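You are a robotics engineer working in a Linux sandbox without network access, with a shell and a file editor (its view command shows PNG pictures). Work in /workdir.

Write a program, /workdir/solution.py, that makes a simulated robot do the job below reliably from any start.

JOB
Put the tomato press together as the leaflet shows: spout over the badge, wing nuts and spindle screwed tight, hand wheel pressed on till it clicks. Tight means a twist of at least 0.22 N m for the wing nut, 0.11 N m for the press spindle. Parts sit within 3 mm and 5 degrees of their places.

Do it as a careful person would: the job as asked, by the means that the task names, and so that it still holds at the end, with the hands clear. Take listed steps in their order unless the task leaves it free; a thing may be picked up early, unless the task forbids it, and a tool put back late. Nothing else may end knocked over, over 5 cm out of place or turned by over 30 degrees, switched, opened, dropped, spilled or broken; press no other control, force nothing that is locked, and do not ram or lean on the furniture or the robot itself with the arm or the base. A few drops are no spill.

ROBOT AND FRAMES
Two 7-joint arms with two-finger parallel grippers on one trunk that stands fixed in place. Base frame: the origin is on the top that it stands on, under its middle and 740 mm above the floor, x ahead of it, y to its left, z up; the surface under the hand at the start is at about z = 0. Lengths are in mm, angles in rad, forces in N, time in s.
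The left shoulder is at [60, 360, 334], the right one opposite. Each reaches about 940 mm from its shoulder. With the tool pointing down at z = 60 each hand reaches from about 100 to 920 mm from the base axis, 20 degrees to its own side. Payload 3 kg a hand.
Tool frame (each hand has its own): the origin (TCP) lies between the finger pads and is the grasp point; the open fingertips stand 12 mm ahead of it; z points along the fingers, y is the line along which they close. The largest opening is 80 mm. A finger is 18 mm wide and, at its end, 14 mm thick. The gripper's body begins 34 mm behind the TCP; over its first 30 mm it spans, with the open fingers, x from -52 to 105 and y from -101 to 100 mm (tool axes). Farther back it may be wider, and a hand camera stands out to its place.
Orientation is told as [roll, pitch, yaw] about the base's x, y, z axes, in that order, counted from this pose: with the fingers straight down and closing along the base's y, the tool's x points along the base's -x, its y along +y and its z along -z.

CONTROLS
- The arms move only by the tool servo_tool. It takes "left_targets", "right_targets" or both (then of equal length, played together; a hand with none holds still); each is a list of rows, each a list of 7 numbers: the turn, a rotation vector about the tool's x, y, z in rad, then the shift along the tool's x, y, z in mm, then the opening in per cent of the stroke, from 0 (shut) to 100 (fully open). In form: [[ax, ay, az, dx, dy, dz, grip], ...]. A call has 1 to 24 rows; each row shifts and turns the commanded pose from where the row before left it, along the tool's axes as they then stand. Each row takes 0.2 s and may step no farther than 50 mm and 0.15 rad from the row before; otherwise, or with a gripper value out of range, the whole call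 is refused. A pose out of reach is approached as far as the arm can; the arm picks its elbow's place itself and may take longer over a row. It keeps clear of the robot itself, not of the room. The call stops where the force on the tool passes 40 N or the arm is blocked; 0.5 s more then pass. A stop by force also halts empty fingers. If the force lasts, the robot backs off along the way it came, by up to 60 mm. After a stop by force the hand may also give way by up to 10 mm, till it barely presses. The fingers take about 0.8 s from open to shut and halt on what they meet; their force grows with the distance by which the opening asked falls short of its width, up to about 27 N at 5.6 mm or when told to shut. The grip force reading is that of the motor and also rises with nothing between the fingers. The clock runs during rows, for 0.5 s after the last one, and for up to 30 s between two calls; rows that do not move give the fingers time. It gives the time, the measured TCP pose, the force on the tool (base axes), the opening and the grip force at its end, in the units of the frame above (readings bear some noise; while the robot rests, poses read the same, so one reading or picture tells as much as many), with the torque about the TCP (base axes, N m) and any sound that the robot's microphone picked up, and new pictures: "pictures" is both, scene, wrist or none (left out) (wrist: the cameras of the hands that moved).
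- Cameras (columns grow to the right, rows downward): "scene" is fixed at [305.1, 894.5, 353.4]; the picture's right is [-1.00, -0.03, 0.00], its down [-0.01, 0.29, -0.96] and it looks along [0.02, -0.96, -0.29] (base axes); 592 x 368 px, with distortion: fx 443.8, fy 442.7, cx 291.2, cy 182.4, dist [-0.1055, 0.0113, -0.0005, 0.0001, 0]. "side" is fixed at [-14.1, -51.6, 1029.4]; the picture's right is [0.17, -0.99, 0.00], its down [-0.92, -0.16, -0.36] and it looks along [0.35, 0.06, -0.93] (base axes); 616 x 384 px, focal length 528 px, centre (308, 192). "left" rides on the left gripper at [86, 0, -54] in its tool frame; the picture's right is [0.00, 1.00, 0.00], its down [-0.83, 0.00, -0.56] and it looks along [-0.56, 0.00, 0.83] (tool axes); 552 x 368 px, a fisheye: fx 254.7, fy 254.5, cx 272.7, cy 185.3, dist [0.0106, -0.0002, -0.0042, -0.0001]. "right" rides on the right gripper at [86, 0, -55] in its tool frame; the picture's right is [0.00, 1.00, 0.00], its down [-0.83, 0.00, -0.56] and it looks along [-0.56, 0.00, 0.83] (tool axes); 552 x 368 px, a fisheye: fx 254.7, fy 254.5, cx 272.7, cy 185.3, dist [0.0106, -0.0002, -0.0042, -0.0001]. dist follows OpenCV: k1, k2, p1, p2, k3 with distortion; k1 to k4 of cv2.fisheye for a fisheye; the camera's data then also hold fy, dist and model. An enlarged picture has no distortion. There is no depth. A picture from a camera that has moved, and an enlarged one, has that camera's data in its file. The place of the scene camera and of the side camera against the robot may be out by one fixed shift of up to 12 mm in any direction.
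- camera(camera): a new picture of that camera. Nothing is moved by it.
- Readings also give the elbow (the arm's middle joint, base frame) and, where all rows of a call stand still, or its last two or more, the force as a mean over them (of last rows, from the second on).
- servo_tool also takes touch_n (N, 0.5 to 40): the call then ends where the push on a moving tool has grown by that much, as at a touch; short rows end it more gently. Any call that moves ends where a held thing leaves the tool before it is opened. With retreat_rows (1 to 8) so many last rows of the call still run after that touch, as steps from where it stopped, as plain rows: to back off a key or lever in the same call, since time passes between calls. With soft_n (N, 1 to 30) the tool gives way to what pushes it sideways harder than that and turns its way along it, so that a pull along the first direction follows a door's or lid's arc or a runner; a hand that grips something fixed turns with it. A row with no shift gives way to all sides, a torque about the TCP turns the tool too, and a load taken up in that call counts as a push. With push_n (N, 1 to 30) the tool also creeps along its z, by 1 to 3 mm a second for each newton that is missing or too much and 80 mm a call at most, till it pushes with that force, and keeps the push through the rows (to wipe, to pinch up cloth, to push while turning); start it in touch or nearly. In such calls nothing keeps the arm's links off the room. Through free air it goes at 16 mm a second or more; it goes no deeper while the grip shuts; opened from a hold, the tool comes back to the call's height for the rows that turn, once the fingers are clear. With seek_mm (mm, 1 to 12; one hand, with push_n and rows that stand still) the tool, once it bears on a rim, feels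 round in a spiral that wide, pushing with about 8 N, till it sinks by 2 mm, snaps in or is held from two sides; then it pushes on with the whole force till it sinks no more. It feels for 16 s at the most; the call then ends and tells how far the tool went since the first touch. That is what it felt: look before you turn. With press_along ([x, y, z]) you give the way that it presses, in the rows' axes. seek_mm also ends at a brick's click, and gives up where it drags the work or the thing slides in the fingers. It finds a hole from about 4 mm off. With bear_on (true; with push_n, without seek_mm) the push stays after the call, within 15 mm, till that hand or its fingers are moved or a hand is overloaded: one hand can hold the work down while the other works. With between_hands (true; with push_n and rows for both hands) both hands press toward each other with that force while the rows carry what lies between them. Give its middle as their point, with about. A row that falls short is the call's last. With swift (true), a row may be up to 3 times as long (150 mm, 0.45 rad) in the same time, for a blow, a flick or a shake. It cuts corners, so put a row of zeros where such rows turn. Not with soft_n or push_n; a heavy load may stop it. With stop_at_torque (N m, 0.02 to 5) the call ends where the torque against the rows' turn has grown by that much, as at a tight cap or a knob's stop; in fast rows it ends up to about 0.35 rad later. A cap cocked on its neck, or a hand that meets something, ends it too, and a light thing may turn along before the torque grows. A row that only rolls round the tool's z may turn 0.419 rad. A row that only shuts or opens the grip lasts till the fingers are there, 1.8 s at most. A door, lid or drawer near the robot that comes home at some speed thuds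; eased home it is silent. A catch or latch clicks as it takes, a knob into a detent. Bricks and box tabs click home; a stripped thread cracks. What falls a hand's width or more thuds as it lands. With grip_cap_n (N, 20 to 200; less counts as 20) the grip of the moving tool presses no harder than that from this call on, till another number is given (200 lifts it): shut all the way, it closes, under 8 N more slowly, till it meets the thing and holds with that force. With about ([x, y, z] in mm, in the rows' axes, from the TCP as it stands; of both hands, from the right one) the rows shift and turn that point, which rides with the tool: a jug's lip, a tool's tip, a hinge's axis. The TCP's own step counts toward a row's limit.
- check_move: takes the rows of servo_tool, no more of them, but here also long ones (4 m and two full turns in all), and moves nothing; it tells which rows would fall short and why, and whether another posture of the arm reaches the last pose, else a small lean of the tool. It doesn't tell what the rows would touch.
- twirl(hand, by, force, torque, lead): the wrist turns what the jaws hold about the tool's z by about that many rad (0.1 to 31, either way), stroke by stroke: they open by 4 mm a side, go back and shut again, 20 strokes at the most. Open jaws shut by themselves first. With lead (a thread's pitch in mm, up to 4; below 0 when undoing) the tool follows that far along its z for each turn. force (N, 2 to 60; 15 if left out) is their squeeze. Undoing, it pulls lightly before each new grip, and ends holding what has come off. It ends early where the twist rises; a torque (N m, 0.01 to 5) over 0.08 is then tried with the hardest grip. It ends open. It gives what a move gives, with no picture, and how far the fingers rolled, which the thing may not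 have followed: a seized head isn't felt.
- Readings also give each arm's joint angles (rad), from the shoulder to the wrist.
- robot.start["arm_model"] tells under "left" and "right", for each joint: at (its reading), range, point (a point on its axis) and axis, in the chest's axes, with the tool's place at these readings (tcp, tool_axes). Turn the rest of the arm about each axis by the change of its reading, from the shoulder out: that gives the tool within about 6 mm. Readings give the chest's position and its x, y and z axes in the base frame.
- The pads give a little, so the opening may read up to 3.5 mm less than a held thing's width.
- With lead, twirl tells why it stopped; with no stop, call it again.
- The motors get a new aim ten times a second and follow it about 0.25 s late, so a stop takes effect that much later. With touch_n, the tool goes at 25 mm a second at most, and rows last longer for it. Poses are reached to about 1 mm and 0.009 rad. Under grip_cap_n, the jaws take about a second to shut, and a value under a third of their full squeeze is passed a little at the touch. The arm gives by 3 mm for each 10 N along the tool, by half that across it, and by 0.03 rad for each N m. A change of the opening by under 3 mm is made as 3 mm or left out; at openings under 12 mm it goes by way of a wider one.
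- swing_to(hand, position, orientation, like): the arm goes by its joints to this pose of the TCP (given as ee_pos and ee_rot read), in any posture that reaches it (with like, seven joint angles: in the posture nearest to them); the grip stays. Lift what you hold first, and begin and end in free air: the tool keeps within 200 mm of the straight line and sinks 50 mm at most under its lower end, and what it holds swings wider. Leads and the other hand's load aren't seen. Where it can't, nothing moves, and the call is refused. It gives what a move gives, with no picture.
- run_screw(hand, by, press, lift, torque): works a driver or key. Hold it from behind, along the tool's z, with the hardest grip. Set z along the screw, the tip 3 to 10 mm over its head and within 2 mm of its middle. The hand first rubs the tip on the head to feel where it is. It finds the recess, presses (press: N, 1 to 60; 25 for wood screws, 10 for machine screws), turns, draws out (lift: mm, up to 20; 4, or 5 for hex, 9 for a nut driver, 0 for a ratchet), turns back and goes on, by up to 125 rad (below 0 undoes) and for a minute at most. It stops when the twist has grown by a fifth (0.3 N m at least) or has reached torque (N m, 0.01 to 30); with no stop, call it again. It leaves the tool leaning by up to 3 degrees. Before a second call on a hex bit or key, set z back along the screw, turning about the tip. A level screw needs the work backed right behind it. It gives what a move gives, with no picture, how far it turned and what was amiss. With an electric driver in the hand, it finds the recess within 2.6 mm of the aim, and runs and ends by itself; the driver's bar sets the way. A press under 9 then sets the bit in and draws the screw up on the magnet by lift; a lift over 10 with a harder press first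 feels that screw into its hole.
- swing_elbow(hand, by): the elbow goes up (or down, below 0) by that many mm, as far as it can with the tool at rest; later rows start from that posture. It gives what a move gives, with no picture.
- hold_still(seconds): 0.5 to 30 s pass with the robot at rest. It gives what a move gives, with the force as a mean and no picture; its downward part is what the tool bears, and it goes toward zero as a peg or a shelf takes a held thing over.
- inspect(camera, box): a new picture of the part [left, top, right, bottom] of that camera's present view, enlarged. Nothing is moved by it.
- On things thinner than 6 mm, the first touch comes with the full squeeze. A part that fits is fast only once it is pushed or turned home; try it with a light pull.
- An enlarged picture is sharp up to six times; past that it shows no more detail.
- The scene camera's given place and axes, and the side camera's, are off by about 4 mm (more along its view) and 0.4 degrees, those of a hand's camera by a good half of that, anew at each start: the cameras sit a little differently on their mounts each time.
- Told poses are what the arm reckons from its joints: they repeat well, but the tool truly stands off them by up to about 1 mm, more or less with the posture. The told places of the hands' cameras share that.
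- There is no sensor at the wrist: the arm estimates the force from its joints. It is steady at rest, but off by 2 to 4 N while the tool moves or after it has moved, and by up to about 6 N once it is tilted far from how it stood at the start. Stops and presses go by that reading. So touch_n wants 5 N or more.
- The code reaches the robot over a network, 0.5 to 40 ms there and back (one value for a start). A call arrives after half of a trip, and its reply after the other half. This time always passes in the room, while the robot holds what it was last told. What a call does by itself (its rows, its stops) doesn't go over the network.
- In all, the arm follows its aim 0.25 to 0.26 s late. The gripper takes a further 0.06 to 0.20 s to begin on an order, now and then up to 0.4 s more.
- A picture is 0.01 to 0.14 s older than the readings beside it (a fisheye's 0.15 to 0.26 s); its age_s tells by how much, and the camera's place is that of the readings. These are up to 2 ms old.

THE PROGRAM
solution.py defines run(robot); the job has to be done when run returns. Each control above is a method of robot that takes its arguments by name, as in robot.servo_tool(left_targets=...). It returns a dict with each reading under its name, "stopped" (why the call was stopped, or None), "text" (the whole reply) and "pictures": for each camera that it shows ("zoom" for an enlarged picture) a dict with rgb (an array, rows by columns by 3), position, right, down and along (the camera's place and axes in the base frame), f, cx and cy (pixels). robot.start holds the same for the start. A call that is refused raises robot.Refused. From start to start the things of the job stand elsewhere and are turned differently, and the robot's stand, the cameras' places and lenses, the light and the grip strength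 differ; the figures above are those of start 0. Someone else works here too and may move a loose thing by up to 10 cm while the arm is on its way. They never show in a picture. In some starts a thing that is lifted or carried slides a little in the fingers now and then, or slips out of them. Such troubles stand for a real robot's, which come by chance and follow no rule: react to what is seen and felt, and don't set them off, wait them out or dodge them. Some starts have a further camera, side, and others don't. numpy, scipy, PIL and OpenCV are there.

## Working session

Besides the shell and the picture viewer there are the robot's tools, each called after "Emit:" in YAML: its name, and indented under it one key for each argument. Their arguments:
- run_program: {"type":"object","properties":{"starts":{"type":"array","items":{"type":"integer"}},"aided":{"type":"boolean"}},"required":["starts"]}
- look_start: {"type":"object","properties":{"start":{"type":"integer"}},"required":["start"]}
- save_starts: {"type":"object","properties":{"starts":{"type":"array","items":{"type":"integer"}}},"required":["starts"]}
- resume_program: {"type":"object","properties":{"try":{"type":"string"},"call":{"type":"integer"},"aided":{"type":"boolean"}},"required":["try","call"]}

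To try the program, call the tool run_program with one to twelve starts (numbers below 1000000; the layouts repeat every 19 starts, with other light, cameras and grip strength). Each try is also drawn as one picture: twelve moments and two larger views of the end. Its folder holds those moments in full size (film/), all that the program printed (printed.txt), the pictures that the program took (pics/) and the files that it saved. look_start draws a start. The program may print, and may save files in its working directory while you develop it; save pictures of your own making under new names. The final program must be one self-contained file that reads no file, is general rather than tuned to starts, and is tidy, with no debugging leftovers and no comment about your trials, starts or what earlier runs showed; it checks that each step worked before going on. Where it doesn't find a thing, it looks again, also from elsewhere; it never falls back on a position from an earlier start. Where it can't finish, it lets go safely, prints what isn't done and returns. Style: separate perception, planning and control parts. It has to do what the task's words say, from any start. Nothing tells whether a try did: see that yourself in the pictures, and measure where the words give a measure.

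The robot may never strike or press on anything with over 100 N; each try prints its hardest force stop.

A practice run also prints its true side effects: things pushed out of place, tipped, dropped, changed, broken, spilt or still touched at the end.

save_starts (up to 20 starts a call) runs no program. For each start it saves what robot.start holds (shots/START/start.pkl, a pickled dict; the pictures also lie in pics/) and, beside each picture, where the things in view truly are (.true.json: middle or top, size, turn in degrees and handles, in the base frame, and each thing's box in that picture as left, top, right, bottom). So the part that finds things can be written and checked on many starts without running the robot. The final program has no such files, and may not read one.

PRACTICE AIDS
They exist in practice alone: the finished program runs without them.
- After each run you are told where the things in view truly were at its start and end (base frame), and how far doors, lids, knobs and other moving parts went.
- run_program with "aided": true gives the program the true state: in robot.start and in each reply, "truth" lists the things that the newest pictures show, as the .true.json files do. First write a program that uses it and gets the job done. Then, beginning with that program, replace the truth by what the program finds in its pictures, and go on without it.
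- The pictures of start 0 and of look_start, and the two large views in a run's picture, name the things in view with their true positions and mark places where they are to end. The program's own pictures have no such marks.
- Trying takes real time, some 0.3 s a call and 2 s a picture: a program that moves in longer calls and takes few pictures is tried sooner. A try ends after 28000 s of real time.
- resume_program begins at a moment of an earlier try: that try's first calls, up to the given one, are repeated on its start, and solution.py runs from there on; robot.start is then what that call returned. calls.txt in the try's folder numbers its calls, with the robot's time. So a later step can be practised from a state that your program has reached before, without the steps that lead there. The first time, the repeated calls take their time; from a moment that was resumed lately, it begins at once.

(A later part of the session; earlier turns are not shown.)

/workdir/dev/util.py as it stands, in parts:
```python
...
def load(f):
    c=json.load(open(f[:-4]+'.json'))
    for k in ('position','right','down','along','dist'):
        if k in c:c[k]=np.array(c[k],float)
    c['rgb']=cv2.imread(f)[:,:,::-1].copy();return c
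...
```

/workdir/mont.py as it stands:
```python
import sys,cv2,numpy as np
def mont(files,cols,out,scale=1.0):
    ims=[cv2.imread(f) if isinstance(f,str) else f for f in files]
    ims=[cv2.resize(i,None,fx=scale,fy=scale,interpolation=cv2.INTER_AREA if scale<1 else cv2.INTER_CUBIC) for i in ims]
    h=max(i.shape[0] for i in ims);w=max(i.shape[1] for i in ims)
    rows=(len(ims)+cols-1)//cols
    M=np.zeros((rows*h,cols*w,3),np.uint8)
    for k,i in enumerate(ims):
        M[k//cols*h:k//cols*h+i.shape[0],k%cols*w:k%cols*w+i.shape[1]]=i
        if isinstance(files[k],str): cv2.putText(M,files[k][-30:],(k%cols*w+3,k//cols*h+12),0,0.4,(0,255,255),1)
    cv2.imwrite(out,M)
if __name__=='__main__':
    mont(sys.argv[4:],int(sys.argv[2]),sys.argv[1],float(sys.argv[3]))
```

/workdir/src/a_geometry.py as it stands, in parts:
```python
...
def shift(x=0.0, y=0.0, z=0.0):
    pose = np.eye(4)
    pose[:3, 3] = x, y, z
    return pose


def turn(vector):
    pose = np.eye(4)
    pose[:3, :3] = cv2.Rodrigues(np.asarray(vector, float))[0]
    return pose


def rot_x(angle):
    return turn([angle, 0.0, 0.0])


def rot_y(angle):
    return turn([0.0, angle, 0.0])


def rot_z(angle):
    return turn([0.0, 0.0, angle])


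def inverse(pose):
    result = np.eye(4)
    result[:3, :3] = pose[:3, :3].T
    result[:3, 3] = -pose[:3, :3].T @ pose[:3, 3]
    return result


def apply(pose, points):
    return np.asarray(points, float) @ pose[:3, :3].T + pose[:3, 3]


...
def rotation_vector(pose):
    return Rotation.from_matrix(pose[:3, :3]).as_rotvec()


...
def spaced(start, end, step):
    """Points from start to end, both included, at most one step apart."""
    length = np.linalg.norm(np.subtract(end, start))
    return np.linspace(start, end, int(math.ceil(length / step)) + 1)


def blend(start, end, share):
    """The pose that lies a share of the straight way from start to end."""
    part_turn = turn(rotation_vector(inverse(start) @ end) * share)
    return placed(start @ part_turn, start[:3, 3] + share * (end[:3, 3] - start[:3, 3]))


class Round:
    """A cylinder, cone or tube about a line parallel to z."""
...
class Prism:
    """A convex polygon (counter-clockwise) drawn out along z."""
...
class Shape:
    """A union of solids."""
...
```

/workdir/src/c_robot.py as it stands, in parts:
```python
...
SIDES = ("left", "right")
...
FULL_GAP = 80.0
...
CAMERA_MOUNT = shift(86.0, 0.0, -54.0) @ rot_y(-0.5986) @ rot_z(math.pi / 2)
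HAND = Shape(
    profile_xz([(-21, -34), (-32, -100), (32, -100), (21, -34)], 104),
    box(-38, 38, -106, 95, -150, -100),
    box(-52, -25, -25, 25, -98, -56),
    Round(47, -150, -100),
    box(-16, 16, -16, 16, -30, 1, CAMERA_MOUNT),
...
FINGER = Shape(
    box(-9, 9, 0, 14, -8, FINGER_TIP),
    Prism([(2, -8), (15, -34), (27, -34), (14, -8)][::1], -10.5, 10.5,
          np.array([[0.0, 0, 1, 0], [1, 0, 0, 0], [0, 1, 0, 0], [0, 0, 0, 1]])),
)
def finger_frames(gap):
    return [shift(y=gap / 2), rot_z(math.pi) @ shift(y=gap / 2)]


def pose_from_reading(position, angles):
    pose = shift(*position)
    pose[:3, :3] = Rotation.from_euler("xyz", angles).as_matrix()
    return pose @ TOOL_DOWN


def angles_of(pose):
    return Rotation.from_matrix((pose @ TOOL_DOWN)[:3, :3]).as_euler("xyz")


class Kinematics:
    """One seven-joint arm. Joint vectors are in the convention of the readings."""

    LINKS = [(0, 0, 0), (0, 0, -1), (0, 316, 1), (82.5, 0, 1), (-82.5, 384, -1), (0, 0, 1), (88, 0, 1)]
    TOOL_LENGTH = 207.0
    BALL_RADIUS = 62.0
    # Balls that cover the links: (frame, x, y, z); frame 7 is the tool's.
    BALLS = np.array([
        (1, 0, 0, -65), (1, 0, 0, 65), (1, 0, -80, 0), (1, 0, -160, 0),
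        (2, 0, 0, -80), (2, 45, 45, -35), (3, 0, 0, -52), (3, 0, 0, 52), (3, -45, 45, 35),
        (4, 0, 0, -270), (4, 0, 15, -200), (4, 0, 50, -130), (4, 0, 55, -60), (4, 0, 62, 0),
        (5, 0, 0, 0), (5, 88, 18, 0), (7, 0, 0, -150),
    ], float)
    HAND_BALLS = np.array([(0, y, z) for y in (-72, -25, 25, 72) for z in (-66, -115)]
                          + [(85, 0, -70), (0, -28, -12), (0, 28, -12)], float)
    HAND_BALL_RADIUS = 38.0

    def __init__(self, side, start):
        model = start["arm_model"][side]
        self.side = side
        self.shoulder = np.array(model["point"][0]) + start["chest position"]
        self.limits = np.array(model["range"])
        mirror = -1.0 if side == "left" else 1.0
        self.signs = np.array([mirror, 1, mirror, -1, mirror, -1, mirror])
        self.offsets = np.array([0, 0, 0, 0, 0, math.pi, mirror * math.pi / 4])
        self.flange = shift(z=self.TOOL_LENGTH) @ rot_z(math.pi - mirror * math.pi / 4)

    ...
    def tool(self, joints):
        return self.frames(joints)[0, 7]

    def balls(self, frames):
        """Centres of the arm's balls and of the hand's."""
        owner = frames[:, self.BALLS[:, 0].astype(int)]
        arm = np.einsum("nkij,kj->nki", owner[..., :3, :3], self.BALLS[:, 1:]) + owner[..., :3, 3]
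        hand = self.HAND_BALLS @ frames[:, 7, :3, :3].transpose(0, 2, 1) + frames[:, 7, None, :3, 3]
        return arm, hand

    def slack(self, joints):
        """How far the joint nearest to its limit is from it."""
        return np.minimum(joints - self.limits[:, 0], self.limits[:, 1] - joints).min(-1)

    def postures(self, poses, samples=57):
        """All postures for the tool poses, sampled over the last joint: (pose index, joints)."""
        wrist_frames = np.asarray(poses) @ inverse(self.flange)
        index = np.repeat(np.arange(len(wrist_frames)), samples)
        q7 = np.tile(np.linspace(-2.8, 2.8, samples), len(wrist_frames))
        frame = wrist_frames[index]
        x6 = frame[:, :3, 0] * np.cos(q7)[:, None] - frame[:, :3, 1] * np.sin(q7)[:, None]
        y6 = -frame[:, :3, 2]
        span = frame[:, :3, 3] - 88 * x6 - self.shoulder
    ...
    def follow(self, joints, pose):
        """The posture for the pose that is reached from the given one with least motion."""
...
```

View /workdir/v/a.png

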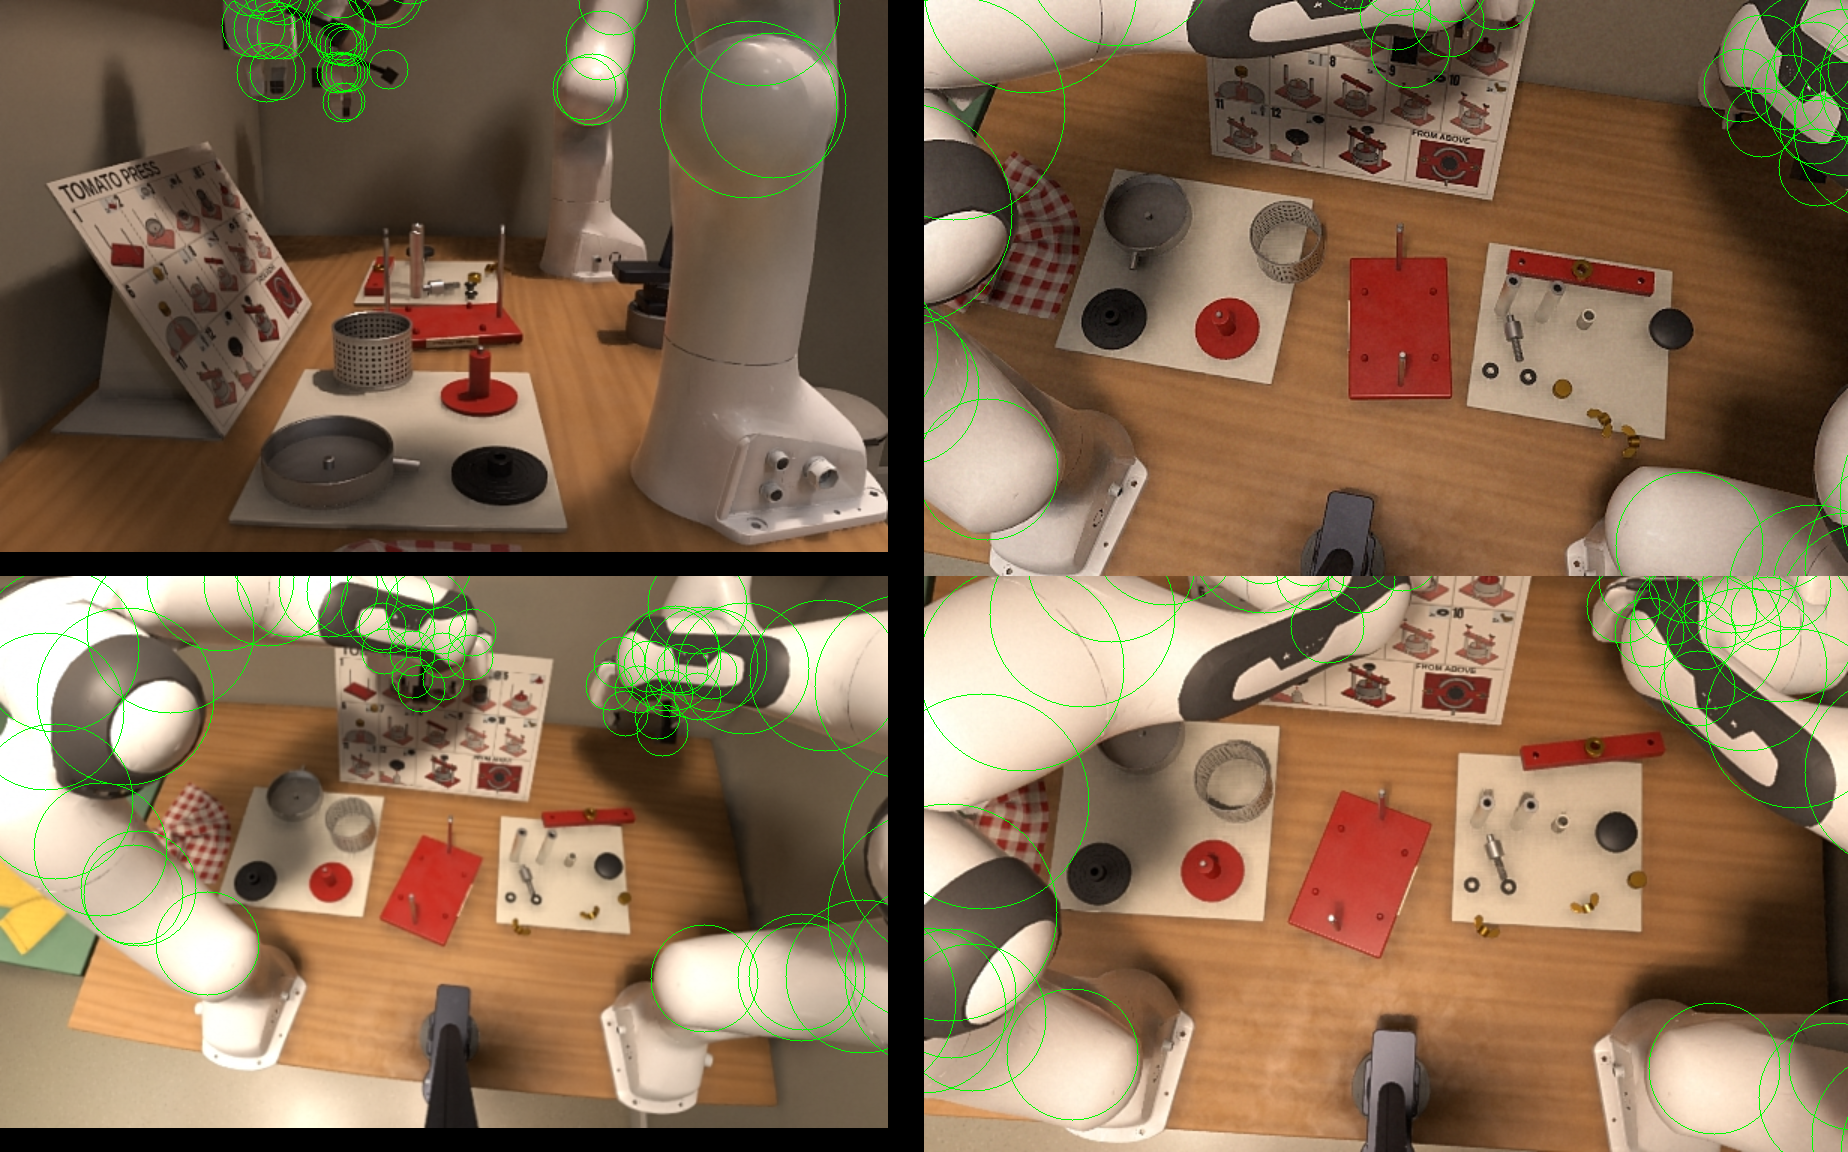

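```bash
cd /workdir; python3 - <<'E'
s=open('src/c_robot.py').read()
s=s.replace("box(-38, 38, -106, 95, -150, -100)","box(-36, 36, -104, 104, -150, -100)")
s=s.replace("""        (2, 0, 0, -80), (2, 45, 45, -35), (3, 0, 0, -52), (3, 0, 0, 52), (3, -45, 45, 35),
        (4, 0, 0, -270), (4, 0, 15, -200), (4, 0, 50, -130), (4, 0, 55, -60), (4, 0, 62, 0),
""","""        (2, 0, 0, -80), (2, 40, 25, -35), (3, 0, 0, -52), (3, 0, 0, 52), (3, -45, 45, 25),
        (4, 0, 0, -270), (4, 0, 15, -200), (4, 0, 50, -130), (4, 0, 62, -60), (4, 0, 68, 0),
""")
s=s.replace("""        self.flange = shift""","""        self.owners = self.BALLS[:, 0].astype(int)
        self.centres = self.BALLS[:, 1:].copy()
        self.centres[np.isin(self.owners, (2, 4)), 1] *= mirror
        self.centres[self.owners == 3, 2] *= mirror
        self.flange = shift""")
s=s.replace("owner = frames[:, self.BALLS[:, 0].astype(int)]","owner = frames[:, self.owners]").replace("self.BALLS[:, 1:]) + owner","self.centres) + owner")
s=s.replace("samples=57","samples=81").replace("[::1]","")
open('src/c_robot.py','w').write(s)
E
cat > src/b_parts.py <<'E'


# ======================================================================================
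# The parts of the press. Each has its origin at the middle of its underside, z up.
# ======================================================================================

COLUMN_X = 80.0
WING = [(6, 2), (14, 5), (21, 14), (20, 19), (16, 21), (11, 19), (6, 11)]

SHAPES = {
    "base": Shape(
        box(-100, 100, -68, 68, 0, 16),
        *[Round(4, 16, 156, frame=shift(x)) for x in (-COLUMN_X, COLUMN_X)],
        *[Round(5, 16, 22, frame=shift(x, y)) for x in (-47, 47) for y in (-47, 47)]),
    "basin": Shape(
        Round(60, 0, 26, bore=57.5), Round(57.5, 0, 3), Round(4.5, 3, 14),
        Round(5, 59, 84, frame=shift(z=9) @ rot_x(math.pi / 2))),
    "disc": Shape(Round(43.5, 0, 6), Round(11, 6, 22, bore=5)),
    "drum": Shape(Round(48, 0, 66, bore=45)),
    "plate": Shape(Round(43.5, 0, 6), Round(11, 6, 56), Round(4, 56, 64)),
    "button": Shape(Round(12, 0, 14)),
    "sleeve": Shape(Round(10, 0, 110, bore=4.8)),
    "crossbar": Shape(box(-100, 100, -16, 16, 0, 16), Round(12.5, 16, 24, bore=6.5)),
    "washer": Shape(Round(11, 0, 3, bore=4.8)),
    "nut": Shape(Round(8, 0, 11, bore=4), *[Prism(WING, -2, 2, rot_z(a) @ rot_x(math.pi / 2)) for a in (0, math.pi)]),
    "spindle": Shape(Round(6, 0, 30), Round(12, 30, 55), Round(4.5, 55, 65)),
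    "wheel": Shape(Round(12, 0, 13), Round(28, 13, 27)),
    "leaflet": Shape(Prism([(-97, 0), (97, 0), (97, 265), (55, 265)], -210, 210, rot_x(math.pi / 2))),
}


class Body:
    """A part at a pose."""

    def __init__(self, kind, pose):
        self.kind, self.shape, self.pose = kind, SHAPES[kind], pose

    @property
    def middle(self):
        return apply(self.pose, self.shape.middle)

    def surface(self, step):
        return apply(self.pose, self.shape.surface(step))
E
cat > src/e_planning.py <<'E'


# ======================================================================================
# Planning: free space, postures and paths
# ======================================================================================

MAST = Shape(Round(58, 0, 80, frame=shift(15)), box(-40, 112, -26, 26, 0, 130), Round(28, 0, 900, frame=shift(-15)))
PEDESTAL_RADIUS = 76.0
TRAVEL_MARGIN = 16.0


class HeightMap:
    """The height of everything that stands on the table, seen from above."""

    CORNER, SIZE, CELL = np.array([-150.0, -750.0]), np.array([960.0, 1620.0]), 1.5
    BLOCK = 8

    def __init__(self, bodies):
        self.heights = np.zeros((self.SIZE / self.CELL).astype(int), np.float32)
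        for points in [MAST.surface(4.0)] + [b.surface(4.0 if b.shape.reach > 200 else 1.4) for b in bodies]:
            np.maximum.at(self.heights, self.cells(points, self.CELL, self.heights), points[:, 2])
        self._grown = {}

    def cells(self, points, size, grid):
        index = ((points[..., :2] - self.CORNER) / size).astype(np.int32)
        return np.clip(index[..., 0], 0, grid.shape[0] - 1), np.clip(index[..., 1], 0, grid.shape[1] - 1)

    def height(self, points, margin):
        """The greatest height within the margin around each point."""
        if margin not in self._grown:
            width = 2 * int(round(margin / self.CELL)) + 1
            disc = cv2.getStructuringElement(cv2.MORPH_ELLIPSE, (width, width))
            self._grown[margin] = cv2.dilate(self.heights, disc)
        return self._grown[margin][self.cells(points, self.CELL, self.heights)]

    def ball_height(self, centres, radius):
        """The lowest height that a ball's centre may have at each place."""
        size = self.CELL * self.BLOCK
        if ("ball", radius) not in self._grown:
            rows, columns = self.heights.shape
            coarse = self.heights.reshape(rows // self.BLOCK, self.BLOCK, -1, self.BLOCK).max((1, 3))
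            n = int(radius / size) + 1
            padded, grown = np.pad(coarse, n), np.zeros_like(coarse)
            for i, j in itertools.product(range(-n, n + 1), repeat=2):
                gap = max(0.0, math.hypot(i, j) - 0.7) * size
                if gap < radius:
                    window = padded[n + i:n + i + len(coarse), n + j:n + j + coarse.shape[1]]
                    grown = np.maximum(grown, window + math.sqrt(radius ** 2 - gap ** 2))
            self._grown["ball", radius] = grown
        grown = self._grown["ball", radius]
        return grown[self.cells(centres, size, grown)]


def transform_all(poses, points):
    return points.astype(np.float32) @ poses[:, :3, :3].transpose(0, 2, 1).astype(np.float32) \
        + poses[:, None, :3, 3].astype(np.float32)


def nearest(first, second):
    """For each of n sets of points, the least distance to another set (or to its own n-th set)."""
    second = second[None] if second.ndim == 2 else second
    return np.sqrt(((first[:, :, None] - second[:, None]) ** 2).sum(-1).min((1, 2)))


def finger_points(gap, step):
    return np.concatenate([apply(frame, FINGER.surface(step)) for frame in finger_frames(gap)])


class FreeSpace:
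    """What one arm may do while the other arm and all things stand still."""

    def __init__(self, heights, walls, arm, other_arm, other_joints):
        self.heights, self.arm = heights, arm
        self.front_wall, self.side_wall = walls
        self.pedestals = np.array([arm.shoulder[:2], other_arm.shoulder[:2]])
        balls, hand = other_arm.balls(other_arm.frames(other_joints))
        self.other = np.concatenate([balls[0], hand[0]])

    def _points_free(self, points, margin, rise):
        above = points[..., 2] > self.heights.height(points, margin) + rise
        inside = (points[..., 0] < self.front_wall - 25) & (points[..., 1] > self.side_wall + 25)
        return (above & inside).all(1)

    def hand_free(self, poses, gap, margin):
        """Whether the hand fits at each pose; the fingers may come nearer to things than its body."""
        poses = np.asarray(poses)
        free = self._points_free(transform_all(poses, finger_points(gap, 3.0)), margin, 0.4)
        for step in (18.0, 7.0):
            body = transform_all(poses[free], HAND.surface(step))
            free[free] = self._points_free(body, margin + 4.0, margin + 1.0)
        return free

    def arm_free(self, joints, margin=12.0):
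        frames = self.arm.frames(joints)
        balls, hand = self.arm.balls(frames)
        big, small = self.arm.BALL_RADIUS, self.arm.HAND_BALL_RADIUS
        outer = balls[:, 2:-1]
        free = (outer[..., 2] > self.heights.ball_height(outer, big + margin)).all(1)
        free &= (balls[..., 0] < self.front_wall - big - 2 * margin).all(1)
        free &= (balls[:, 2:, 1] > self.side_wall + big + 2 * margin).all(1)
        free &= nearest(balls[:, 2:], self.other) > 2 * big + 2 * margin
        free &= nearest(hand, self.other) > big + small + 2 * margin
        free &= nearest(balls[:, -6:], balls[:, :3]) > 2 * big - 5
        free &= nearest(hand, balls[:, :10]) > big + small
        for points, radius in ((balls[:, 9:], big - 10), (hand, small)):
            off_axis = np.linalg.norm(points[:, :, None, :2] - self.pedestals, axis=-1).min(-1)
            free &= ((off_axis > PEDESTAL_RADIUS + radius) | (points[..., 2] > 400 + radius)).all(1)
        return free & (self.arm.slack(np.atleast_2d(joints)) > 0.02)

    def travel_free(self, joints, points):
        """Whether the arm, and the given points of hand and load, are well clear of everything."""
        joints = np.atleast_2d(joints)
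        free = self.arm_free(joints)
        tools = self.arm.frames(joints[free])[:, 7]
        free[free] = self._points_free(transform_all(tools, points), TRAVEL_MARGIN + 6, TRAVEL_MARGIN)
        return free

    def strain(self, joints):
        """A measure of how awkward postures are."""
        frames = self.arm.frames(joints)
        axes = frames[:, :7, :3, 2]
        jacobian = np.concatenate([np.cross(axes, frames[:, 7:, :3, 3] - frames[:, :7, :3, 3]) / 400, axes], 2)
        agility = np.linalg.svd(jacobian, compute_uv=False)[:, -1]
        near_limit = np.maximum(0, 0.4 - np.minimum(joints - self.arm.limits[:, 0], self.arm.limits[:, 1] - joints))
        return (12 * (near_limit ** 2).sum(1) + 12 * np.maximum(0, 0.22 - agility)
                + np.maximum(0, 600 - frames[:, 3, 2, 3]) / 150
                + 0.25 * (joints[:, [0, 2]] ** 2).sum(1) + 0.08 * joints[:, 4] ** 2)

    def best_postures(self, poses, near=None):
        """For each pose the best free posture and its cost; the cost is infinite where there is none."""
        best, cost = np.zeros((len(poses), 7)), np.full(len(poses), np.inf)
        if len(poses):
            index, joints = self.arm.postures(poses)
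            keep = (np.abs(joints[:, 0]) < 2.3) & (np.abs(joints[:, 2]) < 2.3)
            keep[keep] = self.arm_free(joints[keep])
            index, joints = index[keep], joints[keep]
            costs = self.strain(joints)
            if near is not None:
                costs += 0.15 * np.linalg.norm(joints - near, axis=1)
            order = np.argsort(-costs)
            best[index[order]], cost[index[order]] = joints[order], costs[order]
        return best, cost

    def glide(self, joints, goal):
        """The posture after a straight move of the tool, or None if the arm is not free all the way."""
        start = self.arm.tool(joints)
        length = np.linalg.norm(goal[:3, 3] - start[:3, 3]) + 150 * np.linalg.norm(rotation_vector(inverse(start) @ goal))
        passed = [joints]
        for share in spaced(0.0, 1.0, 30 / max(length, 1.0))[1:]:
            passed.append(self.arm.follow(passed[-1], blend(start, goal, share)))
            if passed[-1] is None or np.abs(passed[-1] - passed[-2]).max() > 0.5:
                return None
        return passed[-1] if self.arm_free(np.array(passed[1:]), 8.0).all() else None

    def _line_free(self, start, end, points):
        steps = int(np.abs((end - start) * [1, 1, 1, 1, 0.6, 0.6, 0.3]).sum() / 0.04) + 2
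        line = np.linspace(start, end, steps + 1)[1:-1]
        return self.travel_free(line[::5], points).all() and self.travel_free(line, points).all()

    def path(self, start, goal, points):
        """Joint waypoints from start to goal (two random trees, then cut short), or None."""
        if self._line_free(start, goal, points):
            return [goal]
        random = np.random.default_rng(0)
        trees = [[[start]], [[goal]]]
        for attempt in range(500):
            spread = min(0.25 + attempt / 120, 1.3)
            target = start + random.uniform() * (goal - start) + random.normal(0, spread, 7)
            if not self.travel_free(target, points)[0]:
                continue
            reached = []
            for tree in trees:
                for branch in sorted(tree, key=lambda b: np.linalg.norm(b[-1] - target) + 0.3 * len(b))[:2]:
                    if self._line_free(branch[-1], target, points):
                        reached.append(branch + [target])
                        tree.append(reached[-1])
                        break
            if len(reached) == 2:
                return self._shorten(reached[0] + reached[1][-2::-1], points, random)[1:]
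        return None

    def _shorten(self, path, points, random):
        for _ in range(25):
            k = int(random.integers(1, len(path) - 1))
            if self._line_free(path[k - 1], path[k + 1], points):
                path = path[:k] + path[k + 1:]
                if len(path) == 2:
                    break
                continue
            share = random.uniform(0.2, 0.8)
            between = path[k - 1] + share * (path[k + 1] - path[k - 1])
            nearer = path[k] + random.uniform(0.1, 0.5, 7) * (between - path[k])
            if self._line_free(path[k - 1], nearer, points) and self._line_free(nearer, path[k + 1], points):
                path[k] = nearer
        return path
E
cat > src/f_control.py <<'E'


# ======================================================================================
# Control: one arm's motions, grip and camera
# ======================================================================================

class Trouble(Exception):
    """A step that did not go as planned."""


class Arm:
    """Drives one arm and keeps track of its state."""

    ROW_SHIFT, ROW_TURN, ROW_ROLL, ROWS = 40.0, 0.14, 0.4, 24

    def __init__(self, robot, side):
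        self.robot, self.side = robot, side
        self.model = Kinematics(side, robot.start)
        self.read(robot.start)
        self.opening = self.gap

    def read(self, reply):
        def value(name):
            return np.array(reply[f"{self.side}_{name}"], float)

        self.reply = reply
        self.pose = pose_from_reading(value("ee_pos"), value("ee_rot"))
        self.joints, self.gap = value("joint angles"), float(value("finger_gap"))
        self.force, self.torque = value("ft_force"), value("torque")
        return reply

    def rows(self, rows, **options):
        """Play rows of (turn, shift) in the tool's axes with the present opening."""
        grip = float(np.clip(self.opening / FULL_GAP * 100, 0, 100))
        targets = [[*map(float, row), grip] for row in rows]
        return self.read(self.robot.servo_tool(**{self.side + "_targets": targets}, pictures="none", **options))

    def move(self, goal, step=ROW_SHIFT, **options):
        """A straight move of the tool. Returns why it was stopped, or None."""
        change = inverse(self.pose) @ goal
        spin = rotation_vector(change)
        count = int(max(np.linalg.norm(change[:3, 3]) / step, np.linalg.norm(spin) / self.ROW_TURN)) + 1
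        rows = [[*spin / count, *turn(-spin * k / count)[:3, :3] @ change[:3, 3] / count] for k in range(count)]
        for first in range(0, count, self.ROWS):
            if self.rows(rows[first:first + self.ROWS], **options)["stopped"]:
                return self.reply["stopped"]
        return None

    def swing(self, joints):
        """Go to a posture along the straight line in joint space, in short hops."""
        start = self.joints
        hops = int((np.abs(joints - start) / [0.7, 0.7, 0.9, 0.7, 1.2, 1.2, 2.9]).max()) + 1
        for waypoint in np.linspace(start, joints, hops + 1)[1:]:
            pose = self.model.tool(waypoint)
            try:
                self.read(self.robot.swing_to(hand=self.side, position=pose[:3, 3].tolist(),
                                              orientation=angles_of(pose).tolist(), like=waypoint.tolist()))
            except self.robot.Refused as refusal:
                raise Trouble(f"the {self.side} arm cannot swing there: {refusal}") from None
            if self.reply["stopped"]:
                raise Trouble(f"the {self.side} arm was stopped: {self.reply['stopped']}")

    def set_opening(self, opening, **options):
        self.opening = opening
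        self.rows([[0.0] * 6], **options)

    def rest(self, seconds=0.5):
        self.read(self.robot.hold_still(seconds=seconds))
E
cat > build.py <<'E'
import sys,glob
"""build.py [extra files]: concatenates src/*.py (without the task, if an extra file is given) into solution.py"""
extra=sys.argv[1:]
files=sorted(glob.glob('src/*.py'))
open('solution.py','w').write(''.join(open(f).read() for f in files+extra))
E
cat > dev/aid.py <<'E'

import pickle,time
NAMES={'press base':'base','juice basin':'basin','draining disc':'disc','pierced drum':'drum','pressing plate':'plate','thrust button':'button','press crossbar':'crossbar','column sleeve':'sleeve','washer':'washer','wing nut':'nut','press spindle':'spindle','hand wheel':'wheel','press leaflet':'leaflet'}
def truth_bodies(things):
    out=[]
    for t in things:
        k=NAMES.get(t['name'])
        if not k: continue
        yaw=math.radians(t['yaw']+(90 if k=='leaflet' else 0))
        R=rot_z(yaw)@rot_x(math.radians(t['tilt']))
        mid=SHAPES[k].middle
        out.append(Body(k,shift(*t['centre'])@R@shift(*-mid)))
    return out
class Rig:
    def __init__(s,robot,bodies=None,walls=None):
        s.robot=robot;s.arms={k:Arm(robot,k) for k in SIDES}
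        s.bodies=truth_bodies(robot.start['truth']) if bodies is None else bodies
        s.walls=walls or (690,-535)
    def space(s,a,skip=()):
        o=s.arms['left' if a.side=='right' else 'right']
        return FreeSpace(HeightMap([b for b in s.bodies if b not in skip]),s.walls,a.model,o.model,o.joints)
    def goj(s,a,q,sp=None,extra=None):
        sp=sp or s.space(a)
        pts=np.concatenate([HAND.surface(12.0),finger_points(a.gap,8.0)]+([extra] if extra is not None else []))
        path=sp.path(a.joints,q,pts)
        if path is None: raise Trouble('no path')
        for w in path:
            t=a.reply['t'];d=np.abs(w-a.joints).max();a.swing(w)
            if np.abs(a.joints-w).max()>0.05: print('swing',len(path),round(d,2),'dt',round(a.reply['t']-t,1),'err',(a.joints-w).round(2))
    def go(s,a,poses,extra=None,skip=()):
        sp=s.space(a,skip);poses=np.array(poses).reshape(-1,4,4)
        Q,c=sp.best_postures(poses,a.joints)
        pts=np.concatenate([HAND.surface(12.0),finger_points(a.gap,8.0)]+([extra] if extra is not None else []))
        ok=np.isfinite(c);ok[ok]=sp.travel_free(Q[ok],pts);c[~ok]=np.inf
        if not ok.any(): print('unreachable',poses[0][:3,3].round());return None
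        k=int(np.argmin(c));s.goj(a,Q[k],sp,extra);return k
    def park(s,a):
        s.goj(a,np.array([0.0,-0.35,0,1.55,0,1.9,0]))
    def shot(s,a,P,dist,yaw,tilt,rad):
        cam=shift(*P)@rot_z(yaw)@rot_y(-tilt)@rot_y(math.pi)@rot_z(math.pi/2)@shift(z=-dist)
        if s.go(a,[cam@inverse(CAMERA_MOUNT)]) is None: return
        a.rest()
        h=min(180,rad*254.7/dist)
        return s.robot.inspect(camera=a.side,box=[int(273-h),int(185-h),int(273+h),int(185+h)])
E
cat > dev/x1.py <<'E'
def run(robot):
    g=Rig(robot,walls=(740,-635));L,R=g.arms['left'],g.arms['right']
    g.park(R);print(R.reply['text']);g.park(L)
    robot.camera(camera='scene');robot.camera(camera='right');robot.camera(camera='left')
    for P,d,rad,views in (([400,363,21],260,85,[(0,.6),(-1.57,.9)]),([256,368,19],220,55,[(3.14,.6),(-1.57,1.0)]),([269,213,40],230,58,[(3.14,.6),(-1.57,1.0)]),([395,153,41],260,75,[(0,.5),(-1.57,1.0)]),([312,-15,50],350,135,[(0,.2),(-1.57,1.0),(1.57,.7)])):
        for yaw,tilt in views: g.shot(L,P,d,yaw,tilt,rad)
    g.park(L)
    for P,d,rad,views in (([430,-250,20],300,110,[(0,.3),(3.14,.6)]),([360,-178,60],300,70,[(0,.7),(1.57,.9)]),([319,-171,20],240,42,[(1.57,.3),(1.57,.8)]),([270,-170,18],200,45,[(0,.6),(0,1.1)]),([228,-295,16],180,28,[(3.14,.1),(2.4,.6),(-2.4,.6),(1.57,.7)]),([262,-241,15],180,24,[(1.57,.9)]),([365,-374,22],200,40,[(0,.5),(-1.57,1.25)]),([350,-275,22],200,30,[(0,.5),(1.57,1.0)])):
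        for yaw,tilt in views: g.shot(R,P,d,yaw,tilt,rad)
    print(R.reply['t'])
E
python3 build.py dev/aid.py dev/x1.py
```

```text
(no output)
```

Emit:
run_program:
  starts: [0]
  aided: true

```text
start 0: the program crashed; ended at 2 s after 1 calls; force stops 1, the hardest at 40 N; side effects: none; picture: runs/005_start0/film.png
truly, at the start (base frame, mm): press base middle [312.0, -15.0, 78.0], turned -170.0 degrees; juice basin middle [400.0, 363.0, 21.0], turned -90.0 degrees; draining disc middle [256.0, 368.0, 19.0], turned -90.0 degrees; pierced drum middle [395.0, 153.0, 41.0], turned -177.0 degrees; pressing plate middle [269.0, 213.0, 40.0], turned -90.0 degrees; thrust button middle [262.0, -241.0, 15.0], turned -120.0 degrees; press crossbar middle [430.0, -250.0, 20.0], turned -90.0 degrees; column sleeve middle [360.0, -150.0, 63.0], turned -90.0 degrees; washer middle [270.0, -145.0, 18.0], turned -90.0 degrees; column sleeve middle [360.0, -205.0, 63.0], turned -90.0 degrees; washer middle [270.0, -195.0, 18.0], turned -90.0 degrees; wing nut middle [210.0, -335.0, 8.0], turned -170.0 degrees; wing nut middle [228.0, -295.0, 16.0], turned -136.0 degrees; press spindle middle [319.0, -171.0, 20.0], turned -158.0 degrees; hand wheel middle [365.0, -374.0, 22.0], turned 76.0 degrees; press leaflet middle [625.0, 93.0, 133.0], turned -91.0 degrees
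truly, at the end (base frame, mm): press base middle [312.0, -15.0, 78.0], turned -170.0 degrees; juice basin middle [400.0, 363.0, 21.0], turned -90.0 degrees; draining disc middle [256.0, 368.0, 19.0], turned -90.0 degrees; pierced drum middle [395.0, 153.0, 41.0], turned -177.0 degrees; pressing plate middle [269.0, 213.0, 40.0], turned -90.0 degrees; thrust button middle [262.0, -241.0, 15.0], turned -120.0 degrees; press crossbar middle [430.0, -250.0, 20.0], turned -90.0 degrees; column sleeve middle [360.0, -150.0, 63.0], turned -90.0 degrees; washer middle [270.0, -145.0, 18.0], turned -90.0 degrees; column sleeve middle [360.0, -205.0, 63.0], turned -90.0 degrees; washer middle [270.0, -195.0, 18.0], turned -90.0 degrees; wing nut middle [210.0, -335.0, 8.0], turned -170.0 degrees; wing nut middle [228.0, -295.0, 16.0], turned -136.0 degrees; press spindle middle [319.0, -171.0, 20.0], turned -158.0 degrees; hand wheel middle [365.0, -374.0, 22.0], turned 76.0 degrees; press leaflet middle [625.0, 93.0, 133.0], turned -91.0 degrees
Traceback (most recent call last):
  File "solution.py", line 728, in run
    g.park(R);print(R.reply['text']);g.park(L)
    ~~~~~~^^^
  File "solution.py", line 719, in park
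    s.goj(a,np.array([0.0,-0.35,0,1.55,0,1.9,0]))
    ~~~~~^^^^^^^^^^^^^^^^^^^^^^^^^^^^^^^^^^^^^^^^
  File "solution.py", line 709, in goj
    t=a.reply['t'];d=np.abs(w-a.joints).max();a.swing(w)
                                              ~~~~~~~^^^
  File "solution.py", line 674, in swing
    raise Trouble(f"the {self.side} arm was stopped: {self.reply['stopped']}")
<run_path>.Trouble: the right arm was stopped: stopped (right hand): the force on the tool passed its limit at 40 N (the readings are from after the stop); the commanded pose is now the measured one
```

```bash
cd /workdir; ls runs/005_start0/film; python3 mont.py v/a.png 2 1 runs/005_start0/film/* | head; python3 - <<'E'
import cv2
im=cv2.imread('runs/005_start0/film.png');print(im.shape);cv2.imwrite('v/a.png',im[600:])
E
```

```text
00_0s.png
01_0s.png
02_0s.png
03_0s.png
04_0s.png
05_0s.png
06_2s.png
07_2s.png
08_2s.png
09_2s.png
10_2s.png
11_2s.png
(1000, 1280, 3)
```

View /workdir/v/a.png

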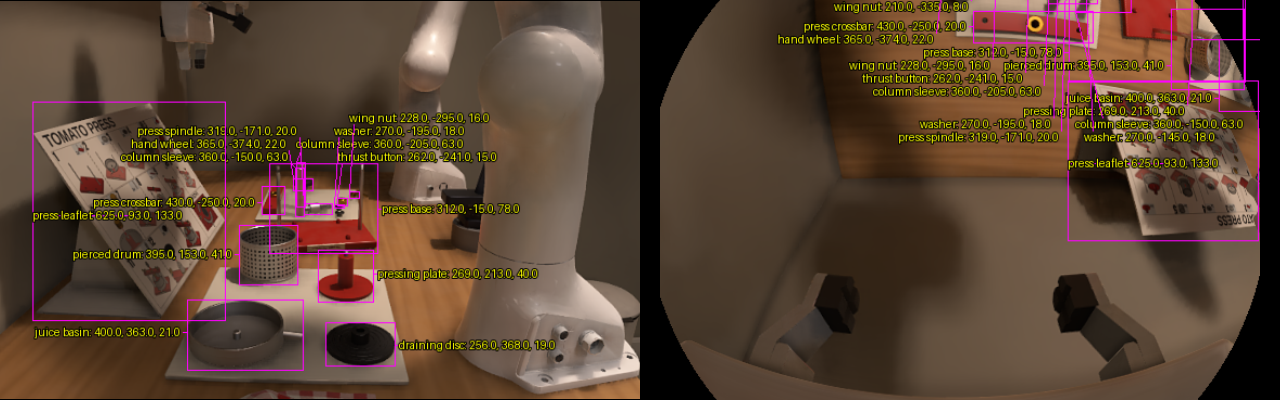

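```bash
cd /workdir; cat > dev/x2.py <<'E'
def run(robot):
    g=Rig(robot,walls=(740,-635));L,R=g.arms['left'],g.arms['right']
    for p,yaw in (([520,200,380],-0.5),([480,100,400],-0.9),([480,420,400],0.6)):
        g.go(L,[shift(*p)@rot_z(yaw)@rot_y(-1.25)@TOOL_DOWN]);L.rest();robot.camera(camera='left')
    print(L.reply['t'])
    q=np.array([0.0,-0.35,0,1.55,0,1.9,0]);print(R.model.frames(q)[0,:,:3,3].round(),R.model.frames((q+R.joints)/2)[0,:,:3,3].round())
E
python3 build.py dev/aid.py dev/x2.py
```

```text
(no output)
```

Emit:
run_program:
  starts: [0]
  aided: true

```text
start 0: the program ran to its end; ended at 20 s after 14 calls; force stops 0; side effects: none; picture: runs/006_start0/film.png
truly, at the start (base frame, mm): press base middle [312.0, -15.0, 78.0], turned -170.0 degrees; juice basin middle [400.0, 363.0, 21.0], turned -90.0 degrees; draining disc middle [256.0, 368.0, 19.0], turned -90.0 degrees; pierced drum middle [395.0, 153.0, 41.0], turned -177.0 degrees; pressing plate middle [269.0, 213.0, 40.0], turned -90.0 degrees; thrust button middle [262.0, -241.0, 15.0], turned -120.0 degrees; press crossbar middle [430.0, -250.0, 20.0], turned -90.0 degrees; column sleeve middle [360.0, -150.0, 63.0], turned -90.0 degrees; washer middle [270.0, -145.0, 18.0], turned -90.0 degrees; column sleeve middle [360.0, -205.0, 63.0], turned -90.0 degrees; washer middle [270.0, -195.0, 18.0], turned -90.0 degrees; wing nut middle [210.0, -335.0, 8.0], turned -170.0 degrees; wing nut middle [228.0, -295.0, 16.0], turned -136.0 degrees; press spindle middle [319.0, -171.0, 20.0], turned -158.0 degrees; hand wheel middle [365.0, -374.0, 22.0], turned 76.0 degrees; press leaflet middle [625.0, 93.0, 133.0], turned -91.0 degrees
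truly, at the end (base frame, mm): press base middle [312.0, -15.0, 78.0], turned -170.0 degrees; juice basin middle [400.0, 363.0, 21.0], turned -90.0 degrees; draining disc middle [256.0, 368.0, 19.0], turned -90.0 degrees; pierced drum middle [395.0, 153.0, 41.0], turned -177.0 degrees; pressing plate middle [269.0, 213.0, 40.0], turned -90.0 degrees; thrust button middle [262.0, -241.0, 15.0], turned -120.0 degrees; press crossbar middle [430.0, -250.0, 20.0], turned -90.0 degrees; column sleeve middle [360.0, -150.0, 63.0], turned -90.0 degrees; washer middle [270.0, -145.0, 18.0], turned -90.0 degrees; column sleeve middle [360.0, -205.0, 63.0], turned -90.0 degrees; washer middle [270.0, -195.0, 18.0], turned -90.0 degrees; wing nut middle [210.0, -335.0, 8.0], turned -170.0 degrees; wing nut middle [228.0, -295.0, 16.0], turned -136.0 degrees; press spindle middle [319.0, -171.0, 20.0], turned -158.0 degrees; hand wheel middle [365.0, -374.0, 22.0], turned 76.0 degrees; white peg board middle [340.0, -250.0, 21.0], turned -90.0 degrees
19.6
[[  60. -360.  334.]
 [  60. -360.  334.]
 [ -48. -360.  631.]
 [  29. -360.  659.]
 [ 357. -360.  875.]
 [ 357. -360.  875.]
 [ 445. -360.  879.]
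 [ 454. -360.  672.]] [[  60. -360.  334.]
 [  60. -360.  334.]
 [ -31. -356.  637.]
 [  48. -359.  660.]
 [ 439. -373.  694.]
 [ 439. -373.  694.]
 [ 527. -376.  696.]
 [ 531. -376.  489.]]
```

```bash
cd /workdir; python3 mont.py v/a.png 3 1.1 $(ls $(ls -d runs/* | tail -1)/pics/*left.png | tail -3)
```

```text
(no output)
```

View /workdir/v/a.png

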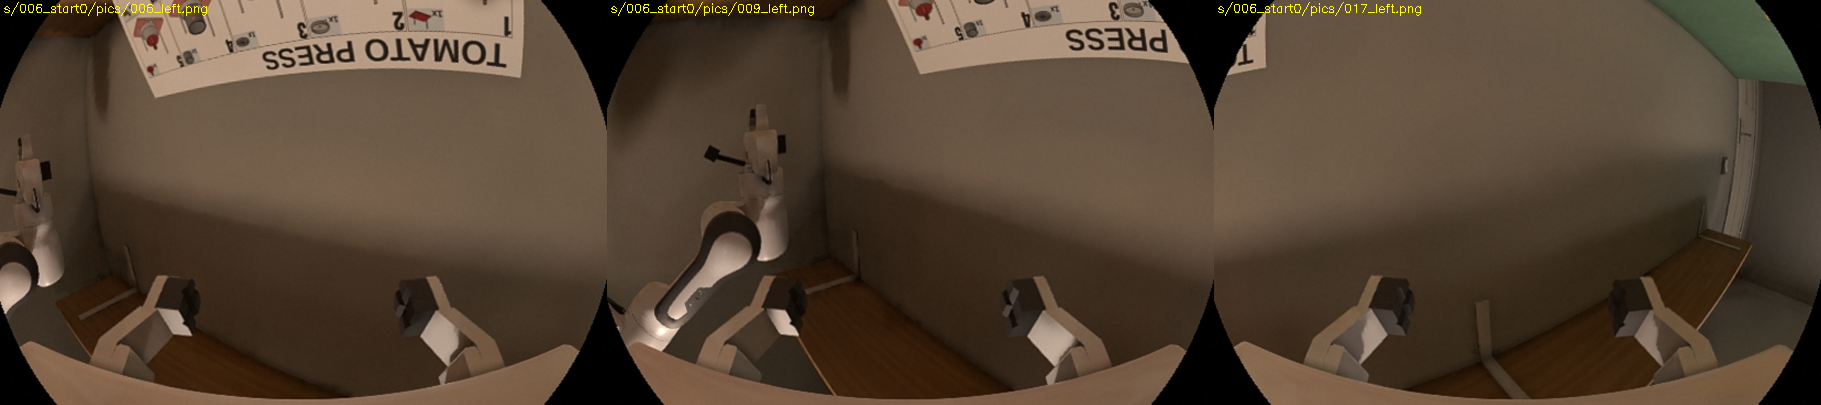

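```bash
cd /workdir; cat >> dev/util.py <<'E'
def ray(c,u):
    x=(np.array(u,float)+0.5-[c['cx'],c['cy']])/[c['f'],c.get('fy',c['f'])]
    if c.get('model')=='fisheye':
        td=np.hypot(*x);t=td;k=c['dist']
        for _ in range(9): t=td/(1+k[0]*t**2+k[1]*t**4+k[2]*t**6+k[3]*t**8)
        d=np.r_[x/td*np.sin(t),np.cos(t)]
    else:
        if c.get('model')=='radial':
            x0=x.copy();k=c['dist']
            for _ in range(9): r2=x@x;x=x0/(1+k[0]*r2+k[1]*r2*r2)
        d=np.r_[x,1]
    d=d[0]*c['right']+d[1]*c['down']+d[2]*c['along'];return d/np.linalg.norm(d)
def hit(c,u,axis,v):
    d=ray(c,u);return c['position']+d*(v-c['position'][axis])/d[axis]
def tri(*obs):
    A=np.zeros((3,3));b=np.zeros(3)
    for c,u in obs:
        d=ray(c,u);M=np.eye(3)-np.outer(d,d);A+=M;b+=M@c['position']
    return np.linalg.solve(A,b)
E
python3 - <<'E'
import sys;sys.path.insert(0,'dev')
from util import *
a,b,c=[load(f'runs/006_start0/pics/{k}_left.png') for k in ('006','009','017')]
f=lambda x,y,k:((x-607*k)/1.1,y/1.1)
p=hit(b,f(1000,385,1),0,750);print(p,hit(a,f(260,375,0),0,750),hit(c,f(1600,297,2),0,750))
z=p[2]
print(hit(b,f(830,390,1),2,z),hit(a,f(57,302,0),2,z),hit(c,f(1700,330,2),2,z))
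print('bracket',hit(c,f(1482,302,2),0,750),hit(b,f(854,230,1),0,750))
print('leaflet top',tri((a,f(521,77,0)),(c,f(1265,67,2))),tri((a,f(155,97,0)),(b,f(921,74,1))))
s=load('shots/0/pics/000_scene.png');t=load('shots/0/pics/000_side.png')
print('mast tip',tri((s,(613/1.5,262/1.5)),(t,((1350-924)/1.5,493/1.5))))
print('leaflet foot',tri((s,(311/1.5,305/1.5)),(t,((1494-924)/1.5,198/1.5))),hit(s,(222/1.5,435/1.5),2,0),hit(s,(55/1.5,433/1.5),2,0))
print('pedestal',hit(s,(632/1.5,470/1.5),1,360),hit(s,(664/1.5,345/1.5),1,360),hit(s,(672/1.5,170/1.5),1,360),hit(s,(800/1.5,360/1.5),1,360))
print('mast base',hit(s,(626/1.5,315/1.5),1,0),hit(s,(640/1.5,290/1.5),1,0))
s=load('shots/3/pics/000_scene.png');print('pole',hit(s,(1715-1184,180),1,0),hit(s,(1748-1184,10),1,0),hit(s,(1760-1184,195),1,0))
E
```

```text
[750.          26.79162428 757.12833433] [750.         -20.02237874 795.61484842] [750.         859.45603509 731.77658504]
[ 512.14220547 -154.08475165  757.12833433] [ 524.18091931 -625.61080019  757.12833433] [506.56046888 959.73497868 757.12833433]
bracket [750.         542.22846554 607.83441315] [ 750.         -464.18728887  604.72473184]
leaflet top [679.54657323 301.77151099 265.99420556] [ 675.16073967 -115.67721221  265.6375175 ]
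mast tip [ 82.44143627   5.90031059 105.72739549]
leaflet foot [ 537.73371482 -116.08791152   -2.63310634] [541.10498367 302.24300332   0.        ] [ 7.20879645e+02  3.11122705e+02 -5.68434189e-14]
pedestal [136.42400493 360.           3.24638187] [120.39744399 360.         129.64401353] [128.60054751 360.         282.02060765] [ -5.40219049 360.         115.10589168]
mast base [56.0746576   0.         25.28426887] [39.215107    0.         63.14463337]
pole [-22.09029864   0.         132.90049341] [-48.07484017   0.         440.75720675] [-102.87731624    0.          113.09080077]
```

```bash
cd /workdir; python3 - <<'E'
s=open('src/e_planning.py').read()
s=s.replace("MAST = Shape(Round(58, 0, 80, frame=shift(15)), box(-40, 112, -26, 26, 0, 130), Round(28, 0, 900, frame=shift(-15)))","MAST = Shape(Round(60, 0, 80), box(-40, 90, -26, 26, 0, 125), Round(30, 0, 900, frame=shift(-45)))\nSHELF_DEPTH, SHELF_UNDERSIDE = 260.0, 725.0")
s=s.replace("""        free &= nearest(balls[:, 2:], self.other)""","""        from_shelf = np.hypot(np.maximum(0, self.front_wall - SHELF_DEPTH - balls[..., 0]),
                              np.maximum(0, SHELF_UNDERSIDE - balls[..., 2]))
        free &= (from_shelf > big + margin).all(1)
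        free &= nearest(balls[:, 2:], self.other)""")
open('src/e_planning.py','w').write(s)
s=open('dev/aid.py').read()
s=s.replace("s.goj(a,np.array([0.0,-0.35,0,1.55,0,1.9,0]))","s.goj(a,np.array([0.0,-0.75,0,2.35,0,1.54,0]) if a.side=='right' else np.array([-0.6,-0.75,0,2.35,0,1.54,0]))")
open('dev/aid.py','w').write(s)
E
python3 build.py dev/aid.py dev/x1.py
```

```text
(no output)
```

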